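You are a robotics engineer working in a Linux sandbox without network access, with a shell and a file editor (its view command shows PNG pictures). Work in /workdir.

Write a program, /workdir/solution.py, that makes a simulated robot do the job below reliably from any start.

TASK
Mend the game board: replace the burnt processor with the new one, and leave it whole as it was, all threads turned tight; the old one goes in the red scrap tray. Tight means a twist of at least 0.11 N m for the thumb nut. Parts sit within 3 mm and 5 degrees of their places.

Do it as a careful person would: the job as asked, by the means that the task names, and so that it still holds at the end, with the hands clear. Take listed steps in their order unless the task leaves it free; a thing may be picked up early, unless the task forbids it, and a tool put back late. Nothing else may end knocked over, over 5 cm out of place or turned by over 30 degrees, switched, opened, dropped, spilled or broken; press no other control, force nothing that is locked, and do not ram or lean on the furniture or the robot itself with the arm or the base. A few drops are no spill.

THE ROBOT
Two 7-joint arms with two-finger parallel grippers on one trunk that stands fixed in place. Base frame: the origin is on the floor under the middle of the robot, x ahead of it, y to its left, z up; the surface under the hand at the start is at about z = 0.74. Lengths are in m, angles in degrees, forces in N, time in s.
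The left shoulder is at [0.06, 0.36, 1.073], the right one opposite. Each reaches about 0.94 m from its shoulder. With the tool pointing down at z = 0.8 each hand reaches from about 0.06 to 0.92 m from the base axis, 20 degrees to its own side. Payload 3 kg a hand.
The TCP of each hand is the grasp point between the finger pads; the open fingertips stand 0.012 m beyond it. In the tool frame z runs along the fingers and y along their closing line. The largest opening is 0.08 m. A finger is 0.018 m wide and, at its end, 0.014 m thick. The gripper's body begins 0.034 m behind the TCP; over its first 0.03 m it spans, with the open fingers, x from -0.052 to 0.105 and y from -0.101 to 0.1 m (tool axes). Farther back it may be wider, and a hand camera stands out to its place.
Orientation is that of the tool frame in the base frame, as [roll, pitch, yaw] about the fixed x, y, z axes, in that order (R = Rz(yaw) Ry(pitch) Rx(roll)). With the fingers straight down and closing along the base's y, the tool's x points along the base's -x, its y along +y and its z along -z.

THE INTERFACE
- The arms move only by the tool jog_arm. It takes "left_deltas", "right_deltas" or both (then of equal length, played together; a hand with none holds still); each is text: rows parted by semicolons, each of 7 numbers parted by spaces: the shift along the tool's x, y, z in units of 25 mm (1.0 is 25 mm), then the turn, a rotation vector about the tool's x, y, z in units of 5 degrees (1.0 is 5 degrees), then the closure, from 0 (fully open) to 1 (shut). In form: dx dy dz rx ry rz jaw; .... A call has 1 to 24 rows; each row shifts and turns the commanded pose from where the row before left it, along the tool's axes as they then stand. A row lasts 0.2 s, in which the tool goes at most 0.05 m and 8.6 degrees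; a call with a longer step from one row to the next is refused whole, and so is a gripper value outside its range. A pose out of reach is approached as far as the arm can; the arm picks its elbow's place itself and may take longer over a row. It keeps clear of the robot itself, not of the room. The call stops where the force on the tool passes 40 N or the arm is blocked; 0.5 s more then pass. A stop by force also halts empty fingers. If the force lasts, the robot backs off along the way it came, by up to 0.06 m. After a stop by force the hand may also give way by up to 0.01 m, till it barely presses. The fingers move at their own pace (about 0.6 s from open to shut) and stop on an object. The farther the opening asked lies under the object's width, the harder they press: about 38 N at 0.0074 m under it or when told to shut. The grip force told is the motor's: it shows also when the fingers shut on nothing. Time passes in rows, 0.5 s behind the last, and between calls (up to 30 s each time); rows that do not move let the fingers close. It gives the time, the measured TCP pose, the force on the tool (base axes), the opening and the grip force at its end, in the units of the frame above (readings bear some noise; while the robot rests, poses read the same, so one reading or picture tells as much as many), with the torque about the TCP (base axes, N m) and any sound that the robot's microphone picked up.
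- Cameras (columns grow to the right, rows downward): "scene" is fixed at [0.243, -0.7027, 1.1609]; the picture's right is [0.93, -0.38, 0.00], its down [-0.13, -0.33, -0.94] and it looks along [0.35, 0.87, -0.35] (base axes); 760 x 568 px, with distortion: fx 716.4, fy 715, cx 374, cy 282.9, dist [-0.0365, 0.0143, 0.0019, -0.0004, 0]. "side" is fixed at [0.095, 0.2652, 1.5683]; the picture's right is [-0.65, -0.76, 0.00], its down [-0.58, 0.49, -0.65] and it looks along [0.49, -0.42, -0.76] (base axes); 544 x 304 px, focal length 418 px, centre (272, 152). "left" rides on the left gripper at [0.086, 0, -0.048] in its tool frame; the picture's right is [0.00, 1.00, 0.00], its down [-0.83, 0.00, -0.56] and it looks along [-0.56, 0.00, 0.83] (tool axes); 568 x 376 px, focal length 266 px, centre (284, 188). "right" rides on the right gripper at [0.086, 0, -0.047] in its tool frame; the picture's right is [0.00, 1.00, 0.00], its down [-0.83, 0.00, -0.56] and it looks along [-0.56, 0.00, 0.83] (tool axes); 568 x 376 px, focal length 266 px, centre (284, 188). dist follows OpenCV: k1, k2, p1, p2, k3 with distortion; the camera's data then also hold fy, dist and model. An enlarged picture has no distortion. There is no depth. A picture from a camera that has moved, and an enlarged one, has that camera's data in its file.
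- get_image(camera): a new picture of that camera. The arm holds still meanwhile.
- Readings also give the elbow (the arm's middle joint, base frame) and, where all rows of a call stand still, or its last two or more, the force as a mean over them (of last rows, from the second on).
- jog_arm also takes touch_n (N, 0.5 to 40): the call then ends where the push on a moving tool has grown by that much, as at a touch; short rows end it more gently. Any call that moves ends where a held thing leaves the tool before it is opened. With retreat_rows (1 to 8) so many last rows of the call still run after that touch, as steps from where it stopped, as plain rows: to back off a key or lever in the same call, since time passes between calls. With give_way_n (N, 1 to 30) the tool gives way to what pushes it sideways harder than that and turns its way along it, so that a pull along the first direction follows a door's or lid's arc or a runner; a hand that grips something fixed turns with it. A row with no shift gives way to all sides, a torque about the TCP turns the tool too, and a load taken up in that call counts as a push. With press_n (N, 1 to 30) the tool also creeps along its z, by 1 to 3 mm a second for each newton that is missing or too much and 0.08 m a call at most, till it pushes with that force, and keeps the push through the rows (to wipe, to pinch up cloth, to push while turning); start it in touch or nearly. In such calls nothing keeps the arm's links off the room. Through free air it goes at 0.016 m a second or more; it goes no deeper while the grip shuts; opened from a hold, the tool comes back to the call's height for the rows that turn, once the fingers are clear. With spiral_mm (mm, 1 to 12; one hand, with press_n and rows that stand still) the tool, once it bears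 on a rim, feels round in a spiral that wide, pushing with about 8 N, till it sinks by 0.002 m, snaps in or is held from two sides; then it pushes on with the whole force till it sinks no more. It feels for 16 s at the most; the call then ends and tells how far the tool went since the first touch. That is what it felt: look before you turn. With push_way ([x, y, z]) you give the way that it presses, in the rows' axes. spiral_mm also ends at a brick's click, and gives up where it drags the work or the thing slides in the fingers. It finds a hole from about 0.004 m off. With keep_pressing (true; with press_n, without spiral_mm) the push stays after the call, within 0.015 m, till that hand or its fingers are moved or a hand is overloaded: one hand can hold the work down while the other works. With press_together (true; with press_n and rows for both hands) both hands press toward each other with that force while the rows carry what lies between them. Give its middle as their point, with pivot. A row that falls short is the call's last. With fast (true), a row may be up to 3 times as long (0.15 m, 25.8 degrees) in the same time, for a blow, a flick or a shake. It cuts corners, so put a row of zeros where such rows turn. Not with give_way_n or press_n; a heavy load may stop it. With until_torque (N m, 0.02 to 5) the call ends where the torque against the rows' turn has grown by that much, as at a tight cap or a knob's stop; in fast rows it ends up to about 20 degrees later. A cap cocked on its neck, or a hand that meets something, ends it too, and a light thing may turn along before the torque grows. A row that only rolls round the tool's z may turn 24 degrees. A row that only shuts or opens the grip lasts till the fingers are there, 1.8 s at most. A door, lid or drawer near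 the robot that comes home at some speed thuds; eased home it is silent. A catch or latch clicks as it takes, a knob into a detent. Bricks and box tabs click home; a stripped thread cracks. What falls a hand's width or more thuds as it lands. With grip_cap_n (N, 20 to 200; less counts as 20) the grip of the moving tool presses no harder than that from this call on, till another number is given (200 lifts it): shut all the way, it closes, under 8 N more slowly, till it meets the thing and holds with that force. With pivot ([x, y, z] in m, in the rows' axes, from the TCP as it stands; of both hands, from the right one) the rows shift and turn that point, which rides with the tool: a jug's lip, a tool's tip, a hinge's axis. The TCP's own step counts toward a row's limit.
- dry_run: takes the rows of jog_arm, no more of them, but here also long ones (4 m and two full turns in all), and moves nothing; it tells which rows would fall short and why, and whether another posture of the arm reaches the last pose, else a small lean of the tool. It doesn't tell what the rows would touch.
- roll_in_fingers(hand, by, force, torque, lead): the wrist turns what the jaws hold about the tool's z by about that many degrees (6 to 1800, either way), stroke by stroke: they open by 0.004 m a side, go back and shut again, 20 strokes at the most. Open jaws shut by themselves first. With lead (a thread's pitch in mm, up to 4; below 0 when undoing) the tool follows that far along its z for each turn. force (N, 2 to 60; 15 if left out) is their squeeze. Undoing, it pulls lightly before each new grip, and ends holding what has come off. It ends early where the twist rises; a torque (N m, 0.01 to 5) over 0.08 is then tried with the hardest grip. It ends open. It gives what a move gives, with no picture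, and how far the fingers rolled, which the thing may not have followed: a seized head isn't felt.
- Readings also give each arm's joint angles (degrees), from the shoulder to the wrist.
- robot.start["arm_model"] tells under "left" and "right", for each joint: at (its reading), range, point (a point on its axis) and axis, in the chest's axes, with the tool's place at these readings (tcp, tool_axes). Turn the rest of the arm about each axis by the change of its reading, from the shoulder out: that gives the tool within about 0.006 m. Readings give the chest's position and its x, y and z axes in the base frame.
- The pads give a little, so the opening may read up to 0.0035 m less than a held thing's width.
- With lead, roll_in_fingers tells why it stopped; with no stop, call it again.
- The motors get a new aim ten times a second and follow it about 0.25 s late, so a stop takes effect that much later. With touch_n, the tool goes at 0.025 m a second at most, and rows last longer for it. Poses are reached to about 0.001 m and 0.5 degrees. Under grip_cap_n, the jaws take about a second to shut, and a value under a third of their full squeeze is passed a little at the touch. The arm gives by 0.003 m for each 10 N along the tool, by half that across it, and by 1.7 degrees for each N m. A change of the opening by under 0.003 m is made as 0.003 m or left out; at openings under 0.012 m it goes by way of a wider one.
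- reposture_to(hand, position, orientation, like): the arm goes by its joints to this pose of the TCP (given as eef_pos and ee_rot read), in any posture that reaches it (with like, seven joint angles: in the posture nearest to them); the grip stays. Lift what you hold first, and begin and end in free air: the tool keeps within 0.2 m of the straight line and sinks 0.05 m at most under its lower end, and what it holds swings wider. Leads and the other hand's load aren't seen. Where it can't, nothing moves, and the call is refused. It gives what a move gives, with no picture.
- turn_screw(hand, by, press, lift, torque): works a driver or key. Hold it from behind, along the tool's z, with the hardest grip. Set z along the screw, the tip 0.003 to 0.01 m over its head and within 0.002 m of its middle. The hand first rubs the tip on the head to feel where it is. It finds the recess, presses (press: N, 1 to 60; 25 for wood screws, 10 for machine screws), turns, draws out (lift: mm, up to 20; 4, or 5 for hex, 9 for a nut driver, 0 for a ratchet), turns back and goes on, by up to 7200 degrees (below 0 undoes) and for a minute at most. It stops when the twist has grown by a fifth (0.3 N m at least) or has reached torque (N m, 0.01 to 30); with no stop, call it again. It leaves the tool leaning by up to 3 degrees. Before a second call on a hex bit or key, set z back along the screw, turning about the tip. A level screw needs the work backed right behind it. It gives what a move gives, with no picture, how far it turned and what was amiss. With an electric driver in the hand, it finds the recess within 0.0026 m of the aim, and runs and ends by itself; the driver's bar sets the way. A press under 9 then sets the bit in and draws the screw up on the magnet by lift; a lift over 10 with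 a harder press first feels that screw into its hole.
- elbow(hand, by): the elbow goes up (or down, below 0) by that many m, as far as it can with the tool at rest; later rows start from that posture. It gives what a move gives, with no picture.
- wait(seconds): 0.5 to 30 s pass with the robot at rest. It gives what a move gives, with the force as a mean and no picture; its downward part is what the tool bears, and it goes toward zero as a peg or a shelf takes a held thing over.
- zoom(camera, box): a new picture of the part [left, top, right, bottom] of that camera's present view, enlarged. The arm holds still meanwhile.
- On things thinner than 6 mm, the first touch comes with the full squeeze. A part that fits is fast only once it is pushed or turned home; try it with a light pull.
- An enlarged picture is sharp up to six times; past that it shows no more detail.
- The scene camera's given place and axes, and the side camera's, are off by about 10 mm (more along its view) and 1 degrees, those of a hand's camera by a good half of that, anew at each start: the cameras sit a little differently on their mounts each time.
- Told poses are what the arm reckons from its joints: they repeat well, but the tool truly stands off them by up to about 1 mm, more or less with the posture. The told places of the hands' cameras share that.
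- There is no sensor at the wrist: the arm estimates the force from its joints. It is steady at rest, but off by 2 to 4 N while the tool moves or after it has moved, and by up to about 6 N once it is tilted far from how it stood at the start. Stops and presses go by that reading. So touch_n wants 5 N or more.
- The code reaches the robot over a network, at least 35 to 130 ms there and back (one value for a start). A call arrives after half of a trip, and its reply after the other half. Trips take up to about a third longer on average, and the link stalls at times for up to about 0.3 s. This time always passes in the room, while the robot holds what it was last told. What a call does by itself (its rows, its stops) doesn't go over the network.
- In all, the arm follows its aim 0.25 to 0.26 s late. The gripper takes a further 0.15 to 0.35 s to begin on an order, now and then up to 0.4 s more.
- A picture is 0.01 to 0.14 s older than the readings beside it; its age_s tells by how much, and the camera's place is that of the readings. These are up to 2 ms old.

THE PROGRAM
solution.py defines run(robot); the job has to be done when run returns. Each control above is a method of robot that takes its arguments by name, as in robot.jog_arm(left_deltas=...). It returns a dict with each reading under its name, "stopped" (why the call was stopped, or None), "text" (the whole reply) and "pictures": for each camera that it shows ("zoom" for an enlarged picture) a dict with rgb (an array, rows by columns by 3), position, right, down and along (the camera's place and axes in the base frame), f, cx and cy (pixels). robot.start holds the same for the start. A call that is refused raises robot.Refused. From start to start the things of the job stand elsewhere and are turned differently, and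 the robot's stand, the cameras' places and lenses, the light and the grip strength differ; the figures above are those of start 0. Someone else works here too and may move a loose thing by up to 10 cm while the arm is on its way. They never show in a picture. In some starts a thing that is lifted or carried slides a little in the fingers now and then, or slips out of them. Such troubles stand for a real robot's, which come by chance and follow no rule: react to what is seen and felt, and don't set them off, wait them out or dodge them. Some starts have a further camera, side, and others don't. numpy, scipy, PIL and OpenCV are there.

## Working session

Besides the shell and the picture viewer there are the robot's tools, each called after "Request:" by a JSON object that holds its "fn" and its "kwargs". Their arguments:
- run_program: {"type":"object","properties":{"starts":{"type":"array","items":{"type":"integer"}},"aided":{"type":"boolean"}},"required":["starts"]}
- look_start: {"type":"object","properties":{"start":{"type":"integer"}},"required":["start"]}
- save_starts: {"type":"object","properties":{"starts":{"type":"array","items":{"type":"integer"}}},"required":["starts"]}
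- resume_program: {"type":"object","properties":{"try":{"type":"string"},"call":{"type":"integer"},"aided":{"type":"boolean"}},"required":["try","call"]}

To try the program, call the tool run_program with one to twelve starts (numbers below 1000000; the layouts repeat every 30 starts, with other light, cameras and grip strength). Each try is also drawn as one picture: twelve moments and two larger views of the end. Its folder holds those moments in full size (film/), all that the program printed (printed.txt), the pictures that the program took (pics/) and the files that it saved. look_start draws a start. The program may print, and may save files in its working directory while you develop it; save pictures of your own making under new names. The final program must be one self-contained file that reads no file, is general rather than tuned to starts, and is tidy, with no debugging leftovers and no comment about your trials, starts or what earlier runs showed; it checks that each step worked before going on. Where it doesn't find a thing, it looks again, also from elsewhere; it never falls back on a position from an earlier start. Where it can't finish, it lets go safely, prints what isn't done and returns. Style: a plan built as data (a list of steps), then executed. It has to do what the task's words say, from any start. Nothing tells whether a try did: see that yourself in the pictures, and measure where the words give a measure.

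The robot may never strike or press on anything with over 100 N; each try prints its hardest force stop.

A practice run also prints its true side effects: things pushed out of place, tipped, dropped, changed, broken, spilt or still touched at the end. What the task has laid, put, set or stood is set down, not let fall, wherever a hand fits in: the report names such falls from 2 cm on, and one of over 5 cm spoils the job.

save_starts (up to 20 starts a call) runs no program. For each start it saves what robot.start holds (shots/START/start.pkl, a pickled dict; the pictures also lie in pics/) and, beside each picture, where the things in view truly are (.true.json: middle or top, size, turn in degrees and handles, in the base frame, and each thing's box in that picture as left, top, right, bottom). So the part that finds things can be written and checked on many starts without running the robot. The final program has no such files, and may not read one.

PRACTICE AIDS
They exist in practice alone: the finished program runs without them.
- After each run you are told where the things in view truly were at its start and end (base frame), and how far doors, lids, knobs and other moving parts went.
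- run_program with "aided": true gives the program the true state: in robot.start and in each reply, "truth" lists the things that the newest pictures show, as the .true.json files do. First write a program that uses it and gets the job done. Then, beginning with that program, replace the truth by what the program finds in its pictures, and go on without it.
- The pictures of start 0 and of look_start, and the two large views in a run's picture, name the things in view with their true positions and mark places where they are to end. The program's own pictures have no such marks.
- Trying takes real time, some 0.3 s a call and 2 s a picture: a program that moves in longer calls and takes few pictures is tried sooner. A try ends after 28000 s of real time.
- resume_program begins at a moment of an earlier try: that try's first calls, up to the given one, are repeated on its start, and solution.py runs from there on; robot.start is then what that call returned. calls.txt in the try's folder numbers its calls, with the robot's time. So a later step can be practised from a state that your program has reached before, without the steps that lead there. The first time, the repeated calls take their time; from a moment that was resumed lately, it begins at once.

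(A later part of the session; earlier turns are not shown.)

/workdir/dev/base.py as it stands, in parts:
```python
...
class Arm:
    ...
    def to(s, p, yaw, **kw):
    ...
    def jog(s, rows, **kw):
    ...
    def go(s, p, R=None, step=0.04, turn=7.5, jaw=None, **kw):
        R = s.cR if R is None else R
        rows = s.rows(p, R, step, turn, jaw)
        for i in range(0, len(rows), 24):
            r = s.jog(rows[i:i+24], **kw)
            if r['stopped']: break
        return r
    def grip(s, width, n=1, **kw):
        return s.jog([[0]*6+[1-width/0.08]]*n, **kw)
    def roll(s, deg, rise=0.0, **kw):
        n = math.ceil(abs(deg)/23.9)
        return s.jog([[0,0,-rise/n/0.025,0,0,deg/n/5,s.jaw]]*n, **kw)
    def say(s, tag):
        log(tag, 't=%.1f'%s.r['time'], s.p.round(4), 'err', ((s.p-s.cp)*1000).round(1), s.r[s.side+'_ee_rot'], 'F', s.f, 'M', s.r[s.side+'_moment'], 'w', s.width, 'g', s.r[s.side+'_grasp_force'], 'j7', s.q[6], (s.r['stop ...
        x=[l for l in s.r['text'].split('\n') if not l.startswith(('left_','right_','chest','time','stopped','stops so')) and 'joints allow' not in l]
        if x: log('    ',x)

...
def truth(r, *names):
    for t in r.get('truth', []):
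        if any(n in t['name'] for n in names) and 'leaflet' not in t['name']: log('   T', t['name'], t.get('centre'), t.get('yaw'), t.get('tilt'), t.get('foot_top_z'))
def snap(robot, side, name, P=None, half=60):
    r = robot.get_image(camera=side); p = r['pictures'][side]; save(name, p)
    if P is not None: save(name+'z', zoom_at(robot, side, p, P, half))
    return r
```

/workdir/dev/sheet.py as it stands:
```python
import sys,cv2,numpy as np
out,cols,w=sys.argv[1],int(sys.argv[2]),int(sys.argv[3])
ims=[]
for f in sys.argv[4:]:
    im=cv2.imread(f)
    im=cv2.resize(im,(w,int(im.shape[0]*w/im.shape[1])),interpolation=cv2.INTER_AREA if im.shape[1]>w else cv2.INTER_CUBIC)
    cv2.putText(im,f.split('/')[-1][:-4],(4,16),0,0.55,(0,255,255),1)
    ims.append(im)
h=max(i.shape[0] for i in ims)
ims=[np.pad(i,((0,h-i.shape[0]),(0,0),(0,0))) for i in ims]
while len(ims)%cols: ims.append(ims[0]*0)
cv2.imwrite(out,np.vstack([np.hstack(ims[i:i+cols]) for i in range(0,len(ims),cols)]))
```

```bash
cd /workdir; cat runs/008*/log.txt | cut -c1-200
```

```text
0 t=0.0 [ 0.5827 -0.2182  1.0332] err [0. 0. 0.] [180.0, 0.0, 180.0] F [0. 0. 0.] M [0.0, 0.0, 0.0] w 0.08 g 0.1 j7 15.2 
24x0.1 t=7.2 [ 0.5828 -0.2185  1.0311] err [ 0.1 -0.3  0.3] [180.0, 0.0, 180.0] F [-0.6  0.2  0. ] M [0.0, -0.1, 0.03] w 0.08 g 0.0 j7 15.2 
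24x0.35 t=12.5 [ 0.5827 -0.2188  1.0212] err [ 0.  -0.6 -1.2] [180.0, 0.0, 180.0] F [ 1.  -1.2 -0.2] M [0.14, 0.0, -0.05] w 0.08 g 0.1 j7 15.3 
20x0.2 roll t=17.1 [ 0.5825 -0.2187  1.017 ] err [-0.2 -0.5 -1.4] [180.0, 0.1, 179.9] F [1.2 0.9 1. ] M [-0.05, 0.07, -0.04] w 0.08 g 0.2 j7 15.4 
24x0.05 roll t=23.9 [ 0.5827 -0.2185  1.0148] err [ 0.  -0.3 -2.4] [180.0, 0.0, 179.7] F [ 1.1  0.  -0.6] M [0.02, -0.07, 0.07] w 0.08 g 0.0 j7 19.1 
above t=27.0 [0.4655 0.0226 0.8597] err [-0.9 -0.4 -0.3] [-179.8, 0.2, 135.2] F [ 0.2 -1.1 -0.3] M [0.09, -0.08, -0.01] w 0.0276 g 0.1 j7 111.5 
down t=28.2 [0.4659 0.0226 0.8192] err [-0.5 -0.4 -0.6] [-179.9, 0.0, 135.2] F [-1.4 -0.2 -0.1] M [-0.02, -0.27, 0.03] w 0.0276 g 0.1 j7 110.2 
stroke t=34.6 [0.4656 0.0225 0.8204] err [-0.8 -0.5  0.1] [179.8, -0.2, 134.8] F [-0.6 -0.7 -0.5] M [0.15, -0.16, 0.02] w 0.0262 g 0.1 j7 110.5 
   T thumb nut [0.466, 0.022, 0.812] 151.0 0 [0.806, 0.817]
   T thumb nut [0.506, -0.017, 0.811] -90.0 0 [0.806, 0.817]
stroke t=41.2 [0.4657 0.0225 0.8206] err [-0.7 -0.5 -0.2] [-180.0, 0.1, 134.8] F [ 2.4  0.1 -1.1] M [0.0, 0.17, 0.09] w 0.0262 g 0.0 j7 110.2 
   T thumb nut [0.466, 0.022, 0.812] 60.0 0 [0.807, 0.818]
   T thumb nut [0.506, -0.017, 0.811] -90.0 0 [0.806, 0.817]
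stroke t=48.0 [0.4653 0.0229 0.8212] err [-1.1 -0.1 -0.1] [-179.9, 0.0, 135.0] F [ 0.1 -0.9 -0.9] M [0.15, -0.11, -0.02] w 0.0262 g 0.1 j7 109.9 
stroke t=54.2 [0.4658 0.0219 0.822 ] err [-0.6 -1.1  0.2] [-180.0, 0.0, 134.8] F [-0.4 -0.5 -0.9] M [0.05, -0.11, -0.01] w 0.0262 g 0.0 j7 110.5 
stroke t=60.6 [0.4657 0.0228 0.822 ] err [-0.7 -0.2 -0.3] [179.9, 0.2, 134.9] F [ 0.5  0.1 -2. ] M [-0.04, -0.09, -0.01] w 0.0258 g 0.0 j7 110.9 
stroke t=67.3 [0.4655 0.0231 0.8224] err [-0.9  0.1 -0.4] [-180.0, 0.0, 135.0] F [-0.4 -0.8  0.1] M [0.06, -0.23, -0.04] w 0.0261 g 0.0 j7 110.4 
stroke t=73.9 [0.4658 0.0227 0.8228] err [-0.6 -0.3 -0.5] [180.0, -0.2, 135.1] F [-0.4  0.  -0.9] M [-0.12, -0.2, 0.02] w 0.0262 g 0.1 j7 109.7 
   T thumb nut [0.465, 0.022, 0.815] -49.0 0 [0.809, 0.82]
   T thumb nut [0.506, -0.017, 0.811] -90.0 0 [0.806, 0.817]
roll t=97.5 [0.4651 0.0222 0.8287] err [-1.3 -0.8  5.4] [179.9, -0.4, 85.0] F [ 1.6  0.7 -1.8] M [-0.05, 0.08, 0.04] w 0.0163 g 17.4 j7 -181.9 it has come off its thread and is still held
     ['fingers rolled: -490.0', 'strokes: 3']
lift t=98.5 [0.4652 0.0221 0.8689] err [ 0.1 -0.1  0.2] [179.8, -0.4, 85.1] F [ 0.8 -1.1 -1.4] M [0.08, -0.05, 0.01] w 0.0162 g 21.7 j7 -184.0 
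   T game board [0.486, -0.018, 0.776] -90.0 0 [0.74, 0.813]
   T thumb nut [0.465, 0.022, 0.86] 175.0 0 [0.855, 0.866]
   T thumb nut [0.506, -0.017, 0.811] -90.0 0 [0.806, 0.817]
resync t=105.9 [ 0.4016 -0.1999  0.759 ] err [ 1.6  0.1 -0.5] [179.9, 0.0, -179.7] F [ 0.9  0.3 -0.9] M [0.06, 0.06, 0.01] w 0.0162 g 22.2 j7 49.8 
over t=106.7 [ 0.4003 -0.2005  0.7601] err [ 0.3 -0.5  0.6] [179.9, 0.0, -179.7] F [ 0.9  0.7 -0.1] M [-0.04, 0.03, 0.02] w 0.0162 g 22.0 j7 49.8 
touch t=108.4 [ 0.4    -0.2     0.7537] err [0. 0. 0.] [179.9, 0.0, -179.8] F [0.6 0.  0.5] M [-0.04, 0.05, 0.02] w 0.0162 g 22.5 j7 50.8 stopped in row 6 (right hand): the force on the tool changed b
   T thumb nut [0.4, -0.2, 0.745] 175.0 0 [0.74, 0.751]
   T thumb nut [0.506, -0.017, 0.811] -90.0 0 [0.806, 0.817]
above t=114.7 [ 0.5068 -0.0175  0.8596] err [ 0.4 -0.5 -0.4] [-179.6, 0.2, 134.9] F [-1.7 -0.6 -1.5] M [0.09, -0.33, -0.05] w 0.0271 g 0.2 j7 99.6 
down t=116.0 [ 0.5065 -0.0174  0.8193] err [ 0.1 -0.4 -0.5] [-179.8, 0.2, 134.9] F [ 0.4  0.4 -0.1] M [-0.01, -0.01, 0.02] w 0.0271 g 0.0 j7 102.3 
stroke t=122.4 [ 0.507  -0.0181  0.8197] err [ 0.6 -1.1 -0.6] [180.0, -0.1, 134.3] F [ 0.6  0.6 -1.2] M [0.03, 0.05, 0.04] w 0.0262 g 0.0 j7 103.3 
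   T thumb nut [0.4, -0.2, 0.745] 175.0 0 [0.74, 0.751]
   T thumb nut [0.506, -0.018, 0.812] 150.0 0 [0.806, 0.817]
stroke t=129.1 [ 0.507  -0.0172  0.8204] err [ 0.6 -0.2 -0.4] [179.8, 0.1, 134.2] F [ 0.1 -0.5 -0.7] M [0.06, -0.11, -0.01] w 0.0262 g 0.2 j7 103.7 
   T thumb nut [0.4, -0.2, 0.745] 175.0 0 [0.74, 0.751]
   T thumb nut [0.506, -0.018, 0.812] 59.0 0 [0.807, 0.818]
stroke t=135.4 [ 0.507  -0.0182  0.8209] err [ 0.6 -1.2 -0.4] [179.9, 0.3, 134.1] F [-1.   0.6 -0.8] M [0.05, -0.2, -0.01] w 0.0262 g 0.1 j7 104.8 
stroke t=141.8 [ 0.507  -0.0182  0.8214] err [ 0.6 -1.2 -0.4] [180.0, 0.2, 134.1] F [ 0.1  0.  -2.5] M [0.09, -0.1, -0.02] w 0.0262 g 0.0 j7 104.6 
stroke t=148.7 [ 0.5076 -0.0174  0.8221] err [ 1.2 -0.4 -0.2] [180.0, -0.1, 134.6] F [-0.5 -0.5 -0.6] M [0.03, -0.18, -0.03] w 0.0262 g 0.1 j7 104.1 
stroke t=155.1 [ 0.5074 -0.0179  0.8225] err [ 1.  -0.9 -0.3] [179.9, 0.1, 134.3] F [ 0.5 -0.9 -1.9] M [0.1, -0.09, -0.06] w 0.0262 g 0.0 j7 104.9 
stroke t=161.2 [ 0.5069 -0.0176  0.8233] err [ 0.5 -0.6  0. ] [180.0, -0.1, 134.4] F [-0.3 -1.  -0.2] M [0.09, -0.08, -0.12] w 0.0262 g 0.0 j7 104.2 
   T thumb nut [0.4, -0.2, 0.745] 175.0 0 [0.74, 0.751]
   T thumb nut [0.506, -0.018, 0.815] -32.0 0 [0.809, 0.82]
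roll t=172.4 [ 0.5063 -0.0187  0.8285] err [-0.1 -1.7  5.2] [179.9, 0.4, 84.8] F [-0.1  1.6 -2.4] M [-0.2, -0.11, -0.04] w 0.0153 g 18.9 j7 -186.3 it has come off its thread and is still held
     ['fingers rolled: -310.0', 'strokes: 2']
lift t=173.9 [ 0.5059 -0.0189  0.8689] err [-0.4 -0.2  0.4] [179.9, 0.4, 84.8] F [-0.8  0.3 -1.9] M [0.02, -0.13, -0.11] w 0.0153 g 22.9 j7 -188.1 
   T game board [0.486, -0.018, 0.776] -90.0 0 [0.74, 0.813]
   T thumb nut [0.4, -0.2, 0.745] 175.0 0 [0.74, 0.751]
   T thumb nut [0.505, -0.018, 0.86] 21.0 0 [0.855, 0.866]
resync t=180.1 [ 0.3983 -0.2603  0.8692] err [-1.7 -0.3 -0.8] [-179.8, 0.1, 180.0] F [ 1.5  0.4 -0.9] M [-0.05, 0.09, -0.07] w 0.0153 g 22.7 j7 6.6 
resync t=182.1 [ 0.4008 -0.2596  0.7611] err [0.8 0.4 1.6] [179.6, 0.0, 179.9] F [-0.3  0.2  0. ] M [-0.03, -0.06, -0.06] w 0.0153 g 22.9 j7 48.0 
over t=182.9 [ 0.4006 -0.2597  0.7591] err [ 0.6  0.3 -0.4] [-179.9, -0.3, 179.8] F [-0.7 -0.2 -1.1] M [-0.09, -0.16, -0.14] w 0.0153 g 22.4 j7 48.7 
touch t=184.4 [ 0.4008 -0.2599  0.7539] err [0. 0. 0.] [-179.9, -0.3, 179.9] F [-1.1 -0.2 -0.4] M [0.05, -0.23, 0.04] w 0.0153 g 21.8 j7 49.8 stopped in row 5 (right hand): the force on the tool chang
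   T thumb nut [0.4, -0.2, 0.745] 175.0 0 [0.74, 0.751]
   T thumb nut [0.399, -0.259, 0.745] 21.0 0 [0.74, 0.751]
resync t=190.2 [0.4847 0.0035 0.8694] err [-1.7  0.5 -0.6] [-179.8, 0.2, -179.9] F [ 0.9 -0.6 -0.7] M [0.06, -0.03, 0.01] w 0.0663 g 0.2 j7 59.8 
   T game board [0.486, -0.018, 0.776] -90.0 0 [0.74, 0.813]
   T fan guard [0.486, 0.003, 0.803] -89.0 0 [0.8, 0.806]
down t=192.3 [0.486  0.0032 0.8141] err [-0.4  0.2  0.6] [179.8, -0.2, -179.8] F [-0.6 -0.6  0.3] M [-0.03, -0.12, 0.03] w 0.0663 g 0.0 j7 63.8 
   T fan guard [0.486, 0.003, 0.803] -89.0 0 [0.8, 0.806]
shut t=194.0 [0.486  0.003  0.8143] err [-0.4  0.   0.8] [179.8, -0.1, -179.8] F [-0.4 -0.7  0.5] M [-0.05, -0.12, 0.05] w 0.049 g 22.4 j7 63.8 
lift t=196.6 [0.4863 0.0033 0.8611] err [-0.1  0.3  1.1] [179.8, -0.2, -179.8] F [ 0.4 -0.4 -1.1] M [0.07, -0.01, -0.06] w 0.049 g 22.4 j7 59.9 
   T game board [0.486, -0.018, 0.776] -90.0 0 [0.74, 0.813]
   T fan guard [0.486, 0.003, 0.849] -90.0 0 [0.846, 0.852]
resync t=199.8 [ 0.4795 -0.2094  0.7613] err [-0.5  0.6  1.8] [179.8, 0.0, -179.7] F [1.  0.2 0. ] M [-0.13, 0.01, 0.04] w 0.049 g 22.0 j7 51.1 
over t=200.5 [ 0.4797 -0.2096  0.7586] err [-0.3  0.4 -0.9] [179.8, -0.1, 179.8] F [ 1.   0.1 -0.3] M [0.03, -0.1, 0.01] w 0.049 g 21.7 j7 51.7 
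touch t=201.9 [ 0.4799 -0.2098  0.7547] err [0. 0. 0.] [179.8, -0.1, 179.8] F [0.9 0.1 0.5] M [-0.05, -0.02, 0.01] w 0.049 g 22.6 j7 52.1 stopped in row 4 (right hand): the force on the tool changed b
   T fan guard [0.48, -0.21, 0.743] -90.0 0 [0.74, 0.746]
resync t=207.0 [0.4868 0.0034 0.8685] err [ 0.4  0.4 -1.5] [-179.5, -0.1, 179.8] F [-0.9 -1.9 -1. ] M [0.28, -0.18, -0.04] w 0.066 g 0.0 j7 60.9 
   T game board [0.486, -0.018, 0.776] -90.0 0 [0.74, 0.813]
   T cooling fan [0.486, 0.003, 0.792] -90.0 0 [0.785, 0.8]
   T fan guard [0.48, -0.21, 0.743] -90.0 0 [0.74, 0.746]
down t=209.4 [0.4864 0.0035 0.8018] err [0.  0.5 0.8] [179.8, 0.2, 179.9] F [ 0.2 -0.3 -1. ] M [0.02, -0.03, 0.04] w 0.066 g 0.0 j7 65.7 
   T cooling fan [0.486, 0.003, 0.792] -90.0 0 [0.785, 0.8]
   T fan guard [0.48, -0.21, 0.743] -90.0 0 [0.74, 0.746]
shut t=211.1 [0.4867 0.003  0.8019] err [0.3 0.  0.9] [179.9, 0.2, -179.7] F [ 0.8 -0.7 -1.1] M [0.04, 0.03, 0.03] w 0.0493 g 22.3 j7 65.4 
lift t=214.0 [0.4862 0.0028 0.8598] err [-0.2 -0.2 -0.2] [179.9, 0.2, -179.7] F [ 0.1 -1.4 -2.2] M [0.1, -0.01, -0.03] w 0.0493 g 21.9 j7 61.2 
   T game board [0.486, -0.018, 0.776] -90.0 0 [0.74, 0.813]
   T cooling fan [0.485, 0.003, 0.85] -90.0 0 [0.843, 0.858]
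   T fan guard [0.48, -0.21, 0.743] -90.0 0 [0.74, 0.746]
resync t=217.7 [ 0.4817 -0.3196  0.7614] err [ 1.7  0.4 -0.6] [179.9, 0.3, -179.8] F [ 0.7 -0.1  0.6] M [-0.05, -0.01, 0.07] w 0.0493 g 21.9 j7 37.8 
over t=218.6 [ 0.48   -0.3205  0.7612] err [ 0.  -0.5 -0.8] [179.7, -0.1, 179.8] F [ 0.8 -0.8 -0.1] M [-0.01, 0.0, 0.04] w 0.0493 g 22.6 j7 37.3 
touch t=220.1 [ 0.4796 -0.3207  0.7573] err [0. 0. 0.] [179.7, 0.0, 179.9] F [ 0.2 -0.3 -0.5] M [-0.05, -0.08, 0.02] w 0.0493 g 22.0 j7 38.1 stopped in row 5 (right hand): the force on the tool change
   T cooling fan [0.479, -0.321, 0.747] -90.0 0 [0.74, 0.755]
   T fan guard [0.48, -0.21, 0.743] -90.0 0 [0.74, 0.746]
resync t=225.8 [0.4868 0.0042 0.8688] err [ 0.4  1.2 -1.2] [-179.6, -0.2, 179.9] F [ 0.2 -0.7 -1.6] M [0.03, -0.02, 0.03] w 0.0663 g 0.2 j7 62.2 
   T game board [0.486, -0.018, 0.776] -90.0 0 [0.74, 0.813]
   T heat sink [0.486, 0.002, 0.775] -90.0 0 [0.765, 0.785]
down t=228.5 [0.4858 0.0031 0.7845] err [-0.6  0.1  0.5] [179.8, 0.0, -180.0] F [ 0.2 -0.5 -1. ] M [0.04, -0.11, -0.07] w 0.0663 g 0.2 j7 68.0 
   T heat sink [0.486, 0.002, 0.775] -90.0 0 [0.765, 0.785]
shut t=230.2 [0.4857 0.003  0.7846] err [-0.7  0.   0.6] [179.7, 0.0, -180.0] F [ 0.2 -0.3 -1. ] M [0.04, -0.11, -0.07] w 0.0496 g 23.1 j7 68.0 
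lift t=233.9 [0.4855 0.0026 0.8609] err [-0.9 -0.4  0.9] [179.7, 0.0, -180.0] F [ 0.6  0.  -2.7] M [-0.01, -0.03, 0.04] w 0.0496 g 22.1 j7 62.2 
   T game board [0.486, -0.018, 0.776] -90.0 0 [0.74, 0.813]
   T heat sink [0.486, 0.003, 0.851] -90.0 0 [0.841, 0.861]
over t=238.0 [ 0.4005 -0.3602  0.7648] err [ 0.5 -0.2 -0.2] [179.7, 0.1, -180.0] F [-0.2 -0.5 -0.6] M [0.07, -0.09, 0.0] w 0.0496 g 22.8 j7 39.8 
touch t=239.5 [ 0.4014 -0.3596  0.7596] err [0. 0. 0.] [179.7, 0.0, -180.0] F [-0.4  0.  -1. ] M [-0.04, -0.09, 0.03] w 0.0496 g 23.4 j7 41.6 stopped in row 5 (right hand): the force on the tool chang
resync t=241.8 [ 0.3998 -0.3614  0.8192] err [-0.2 -1.4 -0.8] [179.9, -0.1, -180.0] F [-0.5 -0.3 -1.4] M [0.07, -0.17, 0.03] w 0.0655 g 0.0 j7 8.3 
   T heat sink [0.401, -0.36, 0.75] -90.0 0 [0.74, 0.76]
resync t=246.8 [0.4844 0.0041 0.8689] err [-2.   1.1 -1.1] [-179.7, -0.1, 179.9] F [-0.5 -1.5 -1.6] M [0.17, -0.1, -0.14] w 0.0415 g 0.0 j7 65.3 
   T game board [0.486, -0.018, 0.776] -90.0 0 [0.74, 0.813]
   T burnt processor [0.486, 0.002, 0.761] -90.0 0 [0.757, 0.765]
resync t=249.2 [0.4865 0.004  0.8013] err [0.1 1.  1.3] [179.9, 0.2, -179.7] F [-0.1 -0.2  0. ] M [0.08, -0.11, 0.01] w 0.0415 g 0.1 j7 69.5 
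down t=250.2 [0.4865 0.0025 0.8003] err [ 0.1 -0.5  0.3] [179.9, 0.2, 179.8] F [ 0.1 -0.3 -0.5] M [-0.02, -0.17, -0.01] w 0.0415 g 0.1 j7 70.1 
   T game board [0.486, -0.018, 0.776] -90.0 0 [0.74, 0.813]
   T burnt processor [0.486, 0.002, 0.761] -90.0 0 [0.757, 0.765]
down t=252.9 [0.4863 0.0024 0.7715] err [-0.1 -0.6  1. ] [-180.0, 0.4, 179.8] F [-2.8  1.7  1.4] M [-0.15, -0.44, -0.06] w 0.0415 g 0.0 j7 72.8 
   T game board [0.486, -0.018, 0.776] -90.0 0 [0.74, 0.813]
   T burnt processor [0.486, 0.002, 0.761] -90.0 0 [0.757, 0.765]
```

```bash
cd /workdir/runs/008_start0;  python3 ../../dev/sheet.py /workdir/pics/b.png 3 568 guard_az.png guard_c.png guard_dz.png fan_az.png fan_c.png fan_dz.png sink_az.png sink_c.png sink_dz.png cpu_az.png cpu_b.png cpu_cz.png; python3 ../../dev/sheet.py /workdir/pics/a.png 2 700 cpu_s.png cpu_t.png
```

```text
(no output)
```

View /workdir/pics/b.png

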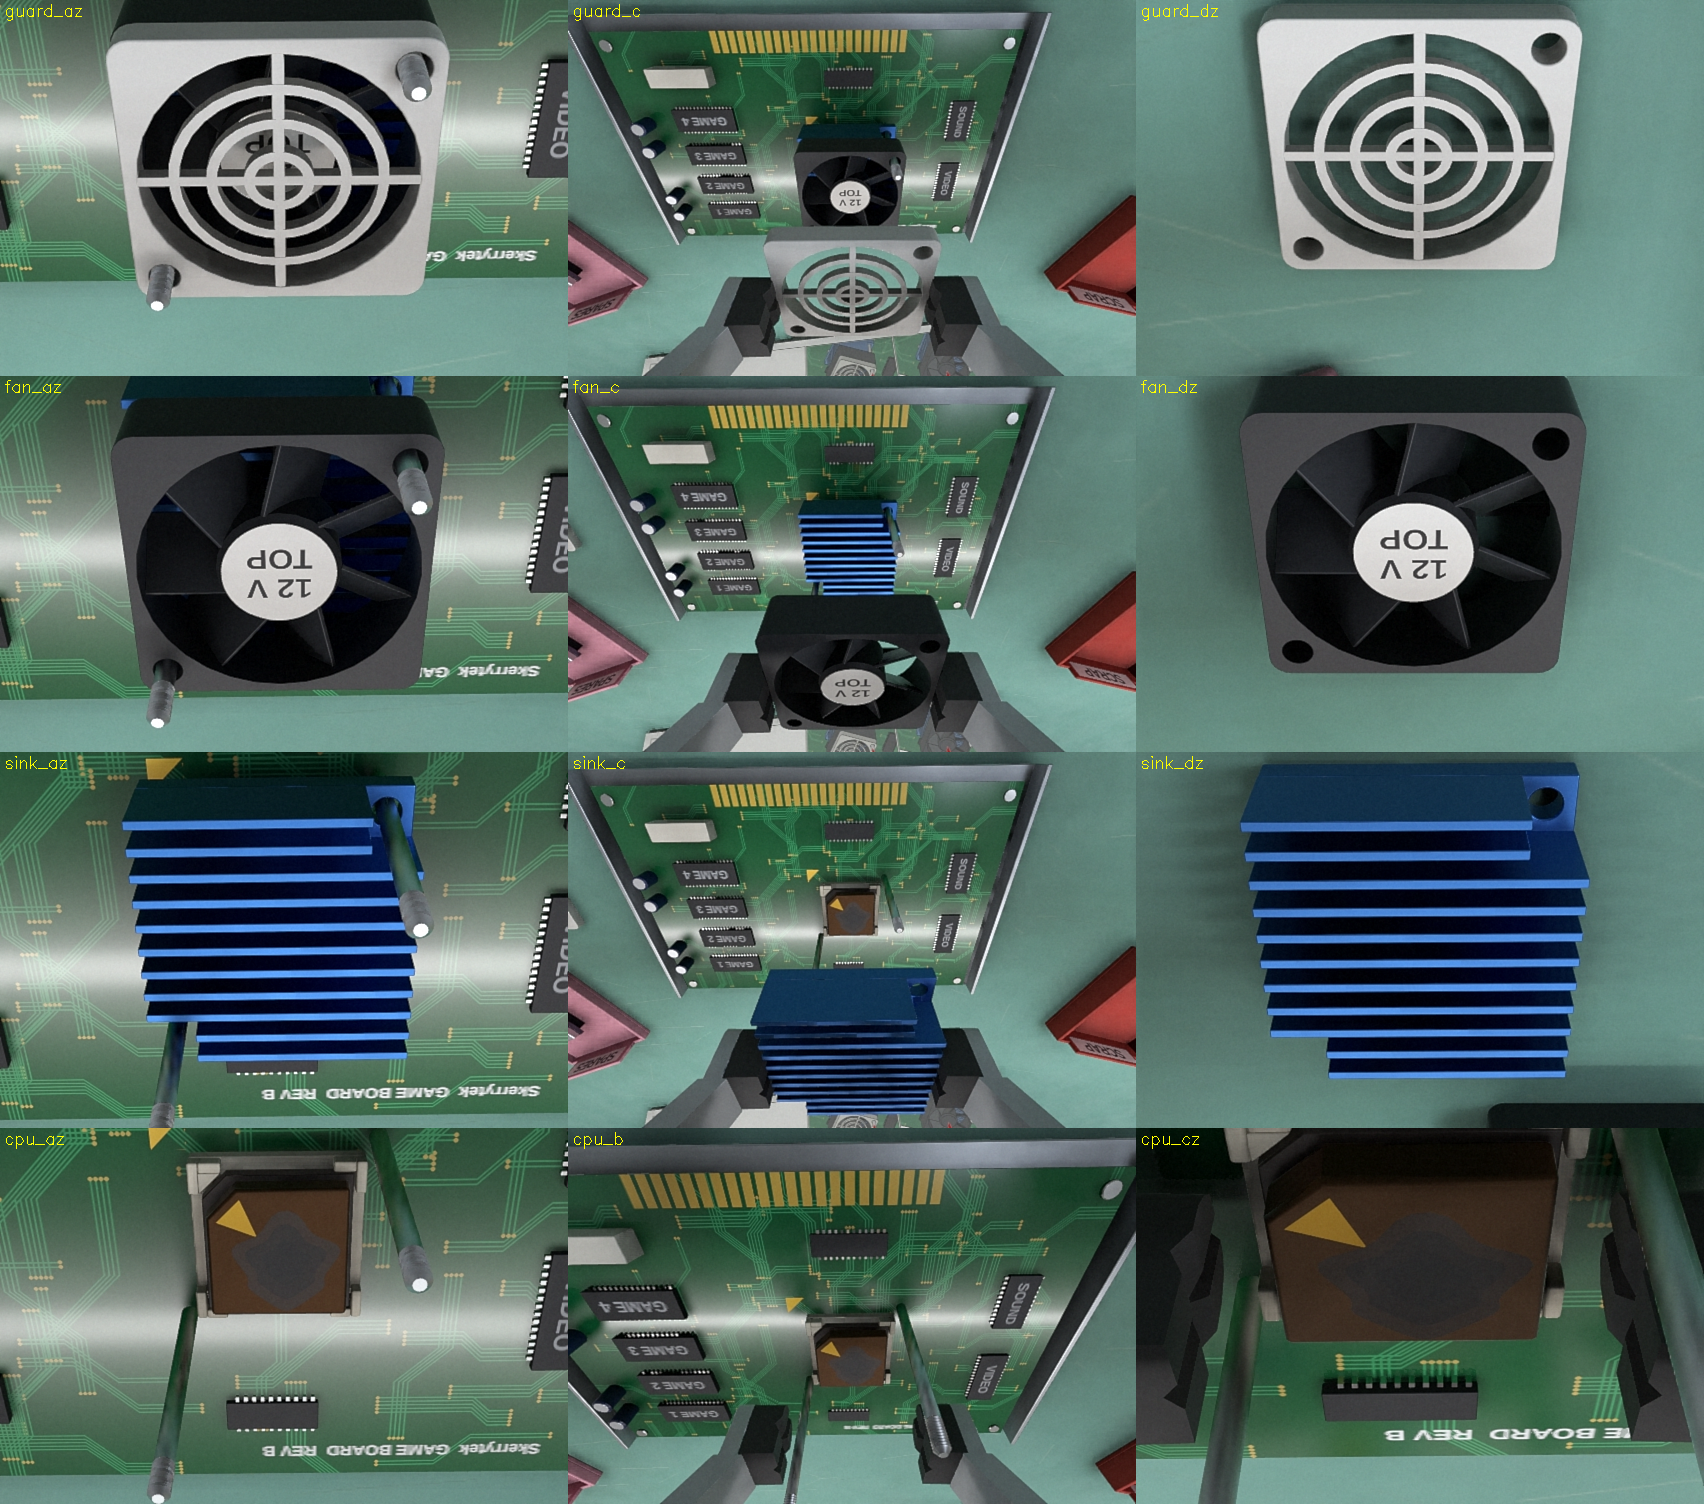

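View /workdir/pics/a.png

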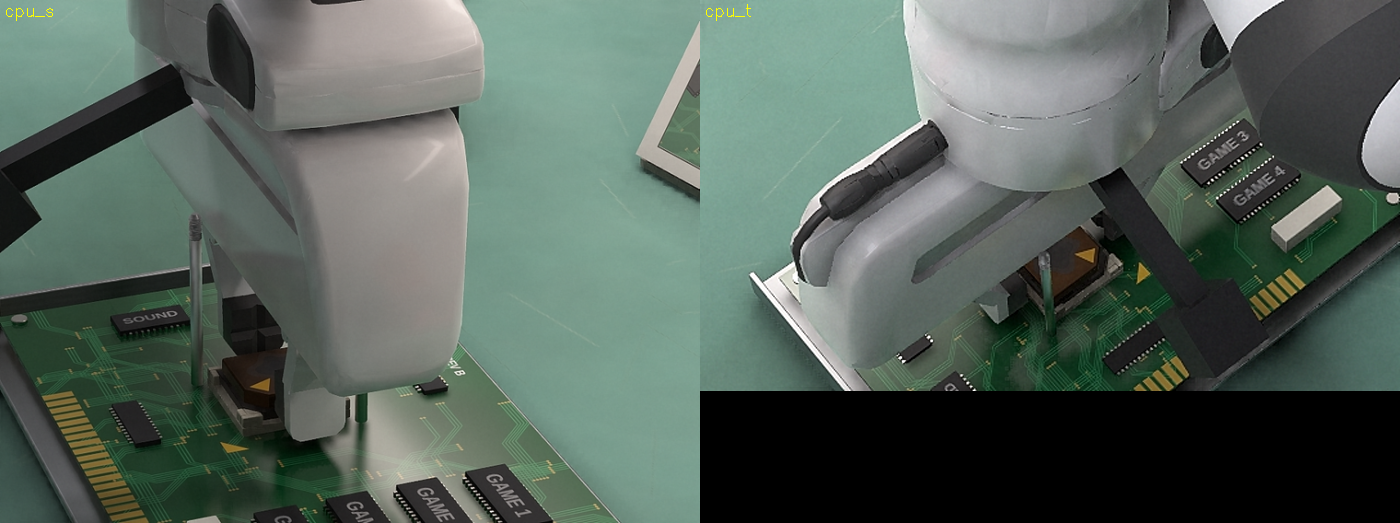

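```bash
cd /workdir; cat >> dev/base.py <<'E'
def settle(A, p, yaw, tol=0.0004, n=4):
    A.to(p,yaw)
    for i in range(n):
        e=np.array(p)-A.p
        if np.hypot(*e[:2])<tol and abs(e[2])<0.0008: break
        A.go(A.cp+0.6*e); A.cp=np.array(p,float)
    A.say('settled %d'%i)
E
cat > dev/e7.py <<'E'
def run(robot):
    R = Arm(robot,'right'); L = Arm(robot,'left')
    C=[0.4861,0.0025]
    R.to([*C,0.88],0,step=0.01); R.to([0.5,-0.3,0.92],0)
    L.to([*C,0.87],0,jaw=1-0.040/0.08)
    truth(snap(robot,'left','cpu_a',[*C,0.78]),'burnt','game board')
    settle(L,[*C,0.79],0)
    L.to([*C,0.7725],0,step=0.003,touch_n=6); L.say('down')
    L.grip(0.0, grip_cap_n=25); L.say('shut')
    truth(snap(robot,'left','cpu_b',[*C,0.765]),'burnt','game board')
    L.to([*C,0.776],0,step=0.002); L.say('lift')
    L.to([*C,0.87],0,step=0.01); L.say('lift')
    truth(snap(robot,'left','cpu_c',[*C,0.77]),'burnt','game board')
    S=[0.587,0.248]
    L.to([*S,0.87],-19); truth(snap(robot,'left','scrap_a',[*S,0.75],80),'burnt')
    L.to([*S,0.768],-19); L.to([*S,0.754],-19,step=0.002,touch_n=5); L.say('touch')
    L.grip(0.04); L.to([*S,0.83],-19);  truth(snap(robot,'left','scrap_b',[*S,0.75],80),'burnt')
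    L.to([0.5,0.35,0.98],0)
    P=[0.600,-0.254]
    R.to([*P,0.86],24,jaw=0.5); settle(R,[*P,0.7675],24)
    R.grip(0.0, grip_cap_n=25); R.say('shut')
    truth(snap(robot,'right','new_a',[*P,0.76]),'new')
    R.to([*P,0.87],24,step=0.01); R.say('lift')
    truth(snap(robot,'right','new_b',[*P,0.76]),'new')
    R.to([*C,0.87],0)
    truth(snap(robot,'right','new_c',[*C,0.76]),'new')
    settle(R,[*C,0.781],0)
    truth(snap(robot,'right','new_d',[*C,0.77]),'new')
    R.to([*C,0.769],0,step=0.002,touch_n=6); R.say('touch')
    truth(snap(robot,'right','new_e',[*C,0.765]),'new')
    R.grip(0.038); R.to([*C,0.86],0,step=0.01)
    truth(snap(robot,'right','new_f',[*C,0.765]),'new','game board')
    for tag,z,foot,S in [('sink',0.772,0.765,[0.401,-0.36]),('fan',0.789,0.785,[0.4793,-0.3208]),('guard',0.8015,0.800,[0.48,-0.21])]:
        R.to([*S,0.87],0,jaw=1-0.066/0.08)
        settle(R,[*S,z+0.0125-foot+0.74],0)
        R.grip(0.0, grip_cap_n=25); R.say('shut')
        R.to([*S,0.87],0,step=0.02); R.to([*C,0.87],0)
        settle(R,[*C,z+0.0125-foot+0.817],0)
        truth(snap(robot,'right',tag+'_e'),tag,'game board')
        R.to([*C,z+0.008],0,step=0.003,touch_n=6); R.say('touch')
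        R.grip(0.06); R.to([*C,0.87],0,step=0.02)
        truth(snap(robot,'right',tag+'_f'),tag,'game board')
    S=[0.40,-0.20]; N=[C[0]-0.02,C[1]+0.02]
    R.to([*S,0.87],0,jaw=1-0.03/0.08); settle(R,[*S,0.754],0)
    R.grip(0.0, grip_cap_n=25); R.say('shut')
    R.to([*S,0.87],0); R.to([*N,0.87],200); 
    settle(R,[*N,0.830],200)
    truth(snap(robot,'right','nut_e',[*N,0.82]),'nut','game board')
    R.to([*N,0.818],200,step=0.002,touch_n=5); R.say('touch')
    truth(snap(robot,'right','nut_f',[*N,0.82]),'nut','game board')
    shut,op=1.0,1-0.026/0.08
    for i in range(6):
        rows=[[0,0,0.04 if i==0 else 0.0,0,0,0,shut]]+[[0,0,0,0,0,4.78,shut]]*11+[[0,0,0.02,0,0,0,op]]+[[0,0,0,0,0,-4.78,op]]*11
        R.jog(rows, grip_cap_n=25); R.say('stroke')
        truth(robot.get_image(camera='right'),'nut')
E
cat dev/base.py dev/e7.py > solution.py
```

```text
(no output)
```

Request:
{"fn": "resume_program", "kwargs": {"try": "008_start0", "call": 129, "aided": true}}

```text
start 0: the program ran to its end; ended at 408 s after 117 calls; force stops 0; side effects: none; picture: runs/009_start0/film.png
truly, at the start (base frame, m): game board middle [0.487, -0.017, 0.776], turned -90.0 degrees; heat sink middle [0.487, 0.003, 0.775], turned -90.0 degrees; cooling fan middle [0.486, 0.003, 0.792], turned -90.0 degrees; fan guard middle [0.486, 0.003, 0.803], turned -90.0 degrees; new processor middle [0.6, -0.254, 0.756], turned -66.0 degrees; thumb nut middle [0.466, 0.023, 0.811], turned -90.0 degrees; thumb nut middle [0.507, -0.017, 0.811], turned -90.0 degrees; burnt processor middle [0.487, 0.003, 0.761], turned -90.0 degrees; game scrap top [0.587, 0.248, 0.744], turned -109.0 degrees; red scrap tray middle [0.587, 0.248, 0.755], turned -109.0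 degrees; pink spares tray middle [0.6, -0.254, 0.755], turned -66.0 degrees; game board leaflet middle [0.824, -0.029, 0.873], turned -78.0 degrees; yellow cloth middle [0.639, 0.487, 0.756], its own corners [[0.615, 0.555, 0.741], [0.564, 0.472, 0.741], [0.694, 0.367, 0.741], [0.734, 0.545, 0.741]], 34% lying open; orange t-shirt middle [0.649, -0.53, 0.77], its own corners (two of the hem, then the upper outer ends) [[0.571, -0.509, 0.742], [0.638, -0.559, 0.745], [0.636, -0.615, 0.741], [0.593, -0.441, 0.741]], the middle of its top edge [0.746, -0.555, 0.749], 18% lying open
truly, at the end (base frame, m): game board middle [0.486, -0.018, 0.776], turned -90.0 degrees; heat sink middle [0.486, 0.002, 0.775], turned -90.0 degrees; cooling fan middle [0.486, 0.003, 0.792], turned -90.0 degrees; fan guard middle [0.486, 0.002, 0.803], turned -90.0 degrees; new processor middle [0.486, 0.002, 0.761], turned -90.0 degrees; thumb nut middle [0.466, 0.022, 0.812], turned -129.0 degrees; thumb nut middle [0.399, -0.259, 0.745], turned 21.0 degrees; burnt processor middle [0.587, 0.248, 0.748], turned -109.0 degrees; game scrap top [0.587, 0.248, 0.744], turned -109.0 degrees; red scrap tray middle [0.587, 0.248, 0.755], turned -109.0 degrees; yellow cloth middle [0.639, 0.487, 0.756], its own corners [[0.615, 0.555, 0.741], [0.564, 0.472, 0.741], [0.694, 0.367, 0.741], [0.734, 0.545, 0.741]], 34% lying open; pink spares tray middle [0.6, -0.254, 0.755], turned -66.0 degrees; game board leaflet middle [0.824, -0.029, 0.873], turned -78.0 degrees; teal handheld middle [0.57, 0.66, 0.749], turned 0.0 degrees; brown mailer right inner wall middle [0.426, 0.72, 0.741], turned to 0.0 degrees (shut 90.0, open 0.0)
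truly, parts that move: brown mailer right inner wall turns from 90 (shut) to 0 (open) degrees: 0 at the start, 0 to 0 on the way, 0 at the end
```

```bash
cd /workdir; cat runs/009*/log.txt | grep -v resync | cut -c1-200
```

```text
   T game board [0.486, -0.018, 0.776] -90.0 0 [0.74, 0.813]
   T burnt processor [0.486, 0.002, 0.761] -90.0 0 [0.757, 0.765]
settled 0 t=263.0 [0.4859 0.0023 0.7898] err [-0.2 -0.2 -0.2] [180.0, -0.1, -180.0] F [ 0.8 -0.4  0.1] M [-0.09, -0.17, -0.04] w 0.04 g 0.1 j7 50.2 
down t=264.8 [0.4862 0.0027 0.7726] err [0.1 0.2 0.1] [180.0, 0.0, -180.0] F [ 0.4 -1.1 -0.1] M [0.06, -0.17, 0.01] w 0.04 g 0.0 j7 50.9 
shut t=266.3 [0.4862 0.0027 0.7727] err [0.1 0.2 0.2] [-180.0, 0.1, 180.0] F [ 0.8 -1.2 -0.1] M [0.05, -0.16, 0.02] w 0.027 g 21.6 j7 50.9 
   T game board [0.486, -0.018, 0.776] -90.0 0 [0.74, 0.813]
   T burnt processor [0.486, 0.002, 0.761] -90.0 0 [0.757, 0.765]
lift t=267.5 [0.486  0.0026 0.776 ] err [-0.1  0.1  0. ] [-180.0, 0.1, 180.0] F [ 0.8 -1.1 -1.3] M [0.04, -0.16, -0.02] w 0.027 g 22.0 j7 50.8 
lift t=270.1 [0.4861 0.0022 0.8694] err [ 0.  -0.3 -0.6] [179.9, 0.0, 180.0] F [ 0.5 -0.6 -0.3] M [0.05, -0.24, -0.04] w 0.027 g 23.0 j7 46.7 
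   T game board [0.486, -0.018, 0.776] -90.0 0 [0.74, 0.813]
   T burnt processor [0.486, 0.002, 0.858] -90.0 0 [0.854, 0.862]
   T burnt processor [0.587, 0.249, 0.858] -109.0 0 [0.854, 0.862]
touch t=275.5 [0.5873 0.2484 0.7597] err [0. 0. 0.] [-180.0, 0.0, 160.9] F [ 0.4 -0.8  0. ] M [-0.02, -0.19, 0.04] w 0.027 g 22.0 j7 1.1 stopped in row 6 (left hand): the force on the tool changed by 
   T burnt processor [0.587, 0.248, 0.748] -109.0 0 [0.744, 0.752]
settled 1 t=283.1 [ 0.6    -0.254   0.7681] err [0.  0.  0.6] [-180.0, -0.2, -156.0] F [-0.7  1.1 -2.3] M [-0.1, -0.13, -0.12] w 0.0415 g 0.0 j7 19.4 
shut t=284.7 [ 0.6    -0.254   0.7681] err [0.  0.  0.6] [-180.0, -0.2, -156.0] F [-0.6  1.  -2.3] M [-0.09, -0.13, -0.12] w 0.027 g 22.8 j7 19.4 
   T new processor [0.6, -0.254, 0.756] -66.0 0 [0.752, 0.76]
lift t=287.6 [ 0.5999 -0.2544  0.8696] err [-0.1 -0.4 -0.4] [179.9, -0.2, -156.1] F [ 0.1 -0.5 -2. ] M [-0.03, -0.16, -0.01] w 0.027 g 22.7 j7 11.2 
   T new processor [0.599, -0.255, 0.858] -66.0 0 [0.854, 0.862]
   T new processor [0.486, 0.002, 0.859] -90.0 0 [0.855, 0.863]
settled 1 t=292.2 [0.4863 0.0026 0.7816] err [0.2 0.1 0.6] [-179.9, -0.2, -180.0] F [ 1.2  1.3 -0.1] M [-0.13, 0.08, 0.04] w 0.027 g 21.9 j7 70.0 
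   T new processor [0.486, 0.003, 0.769] -90.0 0 [0.765, 0.773]
touch t=294.3 [0.4859 0.0019 0.7725] err [0. 0. 0.] [-179.9, -0.2, -180.0] F [0.7 1.  1.3] M [-0.06, 0.03, 0.0] w 0.027 g 21.7 j7 70.5 stopped in row 7 (right hand): the force on the tool changed by a
   T new processor [0.485, 0.002, 0.761] -90.0 0 [0.757, 0.765]
   T game board [0.486, -0.018, 0.776] -90.0 0 [0.74, 0.813]
   T new processor [0.485, 0.002, 0.761] -90.0 0 [0.757, 0.765]
settled 2 t=304.6 [ 0.401  -0.3602  0.7597] err [ 0.  -0.2  0.2] [-179.7, 0.2, 179.6] F [-0.2 -0.3 -1. ] M [0.05, -0.19, -0.04] w 0.066 g 0.1 j7 47.4 
shut t=306.2 [ 0.4009 -0.3602  0.7597] err [-0.1 -0.2  0.2] [179.9, 0.3, 179.6] F [ 0.  -0.1 -0.2] M [0.06, -0.18, 0.05] w 0.0496 g 22.5 j7 47.0 
settled 0 t=312.3 [0.4858 0.0023 0.8371] err [-0.3 -0.2  0.6] [-180.0, 0.2, 179.7] F [ 0.3 -0.6 -1.1] M [0.05, -0.04, 0.01] w 0.0496 g 22.8 j7 13.0 
   T game board [0.486, -0.018, 0.776] -90.0 0 [0.74, 0.813]
   T heat sink [0.487, 0.002, 0.828] -90.0 1 [0.818, 0.838]
touch t=316.6 [0.4847 0.0018 0.7863] err [0. 0. 0.] [179.9, 0.0, 179.9] F [-1.8  0.2 -1.6] M [-0.01, -0.11, -0.07] w 0.0496 g 22.7 j7 9.2 stopped in row 18 (right hand): the force on the tool changed 
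   T game board [0.486, -0.018, 0.776] -90.0 0 [0.74, 0.813]
   T heat sink [0.486, 0.002, 0.775] -90.0 0 [0.765, 0.785]
settled 2 t=325.0 [ 0.4795 -0.321   0.7567] err [ 0.2 -0.2  0.2] [180.0, 0.0, 180.0] F [ 0.4 -0.2 -1.3] M [0.01, -0.09, 0.07] w 0.0655 g 0.2 j7 -38.8 
shut t=326.6 [ 0.4795 -0.3209  0.7568] err [ 0.2 -0.1  0.3] [180.0, 0.0, 180.0] F [ 0.5 -0.2 -1.1] M [0.0, -0.08, 0.08] w 0.0493 g 22.5 j7 -38.8 
settled 1 t=332.4 [0.4863 0.0026 0.8333] err [ 0.2  0.1 -0.2] [-180.0, 0.0, -180.0] F [-1.   0.4  0. ] M [-0.03, -0.14, -0.03] w 0.0493 g 22.1 j7 12.1 
   T game board [0.486, -0.018, 0.776] -90.0 0 [0.74, 0.813]
   T cooling fan [0.485, 0.003, 0.824] -90.0 0 [0.816, 0.831]
   T fan guard [0.48, -0.21, 0.743] -90.0 0 [0.74, 0.746]
touch t=335.9 [0.4868 0.0026 0.8014] err [0. 0. 0.] [-180.0, 0.0, -180.0] F [0.1 1.2 0.7] M [-0.16, -0.09, 0.01] w 0.0493 g 21.8 j7 9.6 stopped in row 13 (right hand): the force on the tool changed by
   T game board [0.486, -0.018, 0.776] -90.0 0 [0.74, 0.813]
   T cooling fan [0.486, 0.003, 0.792] -90.0 0 [0.785, 0.8]
   T fan guard [0.48, -0.21, 0.743] -90.0 0 [0.74, 0.746]
settled 2 t=342.9 [ 0.4803 -0.2099  0.7542] err [0.3 0.1 0.2] [180.0, 0.0, 180.0] F [ 0.1 -0.9  0.4] M [0.1, -0.11, 0.03] w 0.0663 g 0.2 j7 -22.8 
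shut t=344.4 [ 0.4803 -0.2098  0.7542] err [0.3 0.2 0.2] [180.0, 0.0, 180.0] F [ 0.  -1.   0.3] M [0.11, -0.1, 0.02] w 0.049 g 21.9 j7 -22.8 
settled 0 t=348.8 [0.4861 0.0023 0.8305] err [ 0.  -0.2 -0.5] [180.0, 0.0, 180.0] F [ 0.1 -0.7 -0.5] M [0.04, -0.12, 0.06] w 0.049 g 21.8 j7 11.6 
   T game board [0.486, -0.018, 0.776] -90.0 0 [0.74, 0.813]
   T fan guard [0.486, 0.003, 0.82] -90.0 1 [0.817, 0.823]
touch t=351.2 [0.4861 0.002  0.8131] err [0. 0. 0.] [-179.9, 0.0, 180.0] F [-0.2  0.1  1.7] M [-0.03, -0.12, -0.02] w 0.049 g 22.3 j7 10.2 stopped in row 8 (right hand): the force on the tool changed 
   T game board [0.486, -0.018, 0.776] -90.0 0 [0.74, 0.813]
   T fan guard [0.486, 0.002, 0.803] -90.0 0 [0.8, 0.806]
settled 2 t=359.0 [ 0.3997 -0.2002  0.7546] err [-0.3 -0.2  0.6] [180.0, -0.1, -179.8] F [ 0.   0.4 -1.6] M [0.0, -0.12, -0.03] w 0.03 g 0.0 j7 -26.1 
shut t=360.4 [ 0.3999 -0.1995  0.7545] err [-0.1  0.5  0.5] [180.0, -0.1, -179.8] F [ 0.4  0.2 -1.5] M [0.03, -0.09, 0.0] w 0.0162 g 22.2 j7 -26.0 
settled 1 t=367.7 [0.4658 0.0225 0.8295] err [-0.3  0.  -0.5] [-179.9, -0.1, 20.1] F [-1.2  0.7 -0.3] M [-0.02, -0.16, 0.1] w 0.0161 g 23.2 j7 -134.9 
   T game board [0.486, -0.018, 0.776] -90.0 0 [0.74, 0.813]
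   T thumb nut [0.466, 0.023, 0.821] 14.0 0 [0.815, 0.826]
   T thumb nut [0.399, -0.259, 0.745] 21.0 0 [0.74, 0.751]
touch t=369.6 [0.4661 0.0224 0.8238] err [0. 0. 0.] [-179.9, -0.1, 20.1] F [-0.6  1.  -0.3] M [-0.16, -0.16, 0.05] w 0.0161 g 22.3 j7 -134.5 stopped in row 6 (right hand): the force on the tool change
   T game board [0.486, -0.018, 0.776] -90.0 0 [0.74, 0.813]
   T thumb nut [0.466, 0.022, 0.815] 11.0 0 [0.81, 0.821]
   T thumb nut [0.399, -0.259, 0.745] 21.0 0 [0.74, 0.751]
stroke t=375.7 [0.466  0.0223 0.8227] err [-0.1 -0.1  0.4] [179.9, 0.0, 20.5] F [ 0.  -0.7 -1.3] M [0.02, -0.01, 0.06] w 0.026 g 0.0 j7 -134.1 
   T thumb nut [0.466, 0.022, 0.815] 105.0 0 [0.809, 0.82]
   T thumb nut [0.399, -0.259, 0.745] 21.0 0 [0.74, 0.751]
stroke t=382.5 [0.4665 0.0222 0.8218] err [ 0.4 -0.2 -0. ] [-179.9, 0.2, 20.0] F [ 0.2 -0.4 -0.7] M [0.03, -0.08, 0.02] w 0.0262 g 0.0 j7 -134.3 
   T thumb nut [0.466, 0.022, 0.814] -159.0 0 [0.809, 0.82]
   T thumb nut [0.399, -0.259, 0.745] 21.0 0 [0.74, 0.751]
stroke t=389.0 [0.4655 0.0228 0.8214] err [-0.6  0.4  0.1] [180.0, -0.1, 20.8] F [-0.6  0.5 -1.9] M [-0.02, -0.11, -0.04] w 0.0262 g 0.0 j7 -133.9 
   T thumb nut [0.466, 0.022, 0.814] -62.0 0 [0.808, 0.819]
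   T thumb nut [0.399, -0.259, 0.745] 21.0 0 [0.74, 0.751]
stroke t=395.2 [0.466  0.0224 0.8204] err [-0.1 -0.  -0.4] [179.8, 0.0, 20.5] F [ 0.4  1.  -0.5] M [-0.09, 0.05, -0.11] w 0.026 g 0.1 j7 -134.0 
   T thumb nut [0.466, 0.022, 0.813] 48.0 0 [0.808, 0.819]
   T thumb nut [0.399, -0.259, 0.745] 21.0 0 [0.74, 0.751]
stroke t=401.7 [0.4659 0.0226 0.8205] err [-0.2  0.2  0.2] [-180.0, 0.1, 20.4] F [-0.7 -1.  -0.7] M [0.1, -0.15, -0.05] w 0.0262 g 0.2 j7 -133.5 
   T thumb nut [0.466, 0.022, 0.813] 141.0 0 [0.807, 0.818]
   T thumb nut [0.399, -0.259, 0.745] 21.0 0 [0.74, 0.751]
stroke t=408.2 [0.4657 0.0228 0.8204] err [-0.4  0.4  0.6] [179.9, 0.0, 20.7] F [ 0.1 -0.1 -1.2] M [-0.03, -0.13, -0.07] w 0.0262 g 0.0 j7 -133.8 
   T thumb nut [0.466, 0.022, 0.812] -129.0 0 [0.807, 0.818]
   T thumb nut [0.399, -0.259, 0.745] 21.0 0 [0.74, 0.751]
```

```bash
cd /workdir; tail -2 runs/009_start0/calls.txt; cat > dev/e8.py <<'E'
def run(robot):
    R = Arm(robot,'right')
    R.go(R.cp-[0,0,0.0008])
    R.grip(0.0,grip_cap_n=20); R.say('shut')
    for k in range(2):
        R.jog([[0,0,0,0,0,1.6,1]]*(17),until_torque=0.12); R.say('turn')
        truth(robot.get_image(camera='right'),'nut','game board')
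        if R.r['stopped']: break
    R.grip(0.026); R.roll(-(R.q[6]+150)); R.grip(0.0,grip_cap_n=20); R.say('shut')
    for cap in (20,30,200):
        R.grip(0.0,grip_cap_n=cap); R.say('cap')
        for i in range(8):
            R.jog([[0,0,0,0,0,1.6,1]]); R.say('step')
            if i%2: truth(robot.get_image(camera='right'),'nut')
    truth(robot.get_image(camera='right'),'nut','game board')
E
cat dev/base.py dev/e8.py > solution.py
```

```text
245 408.2 s jog_arm
246 408.3 s get_image
```

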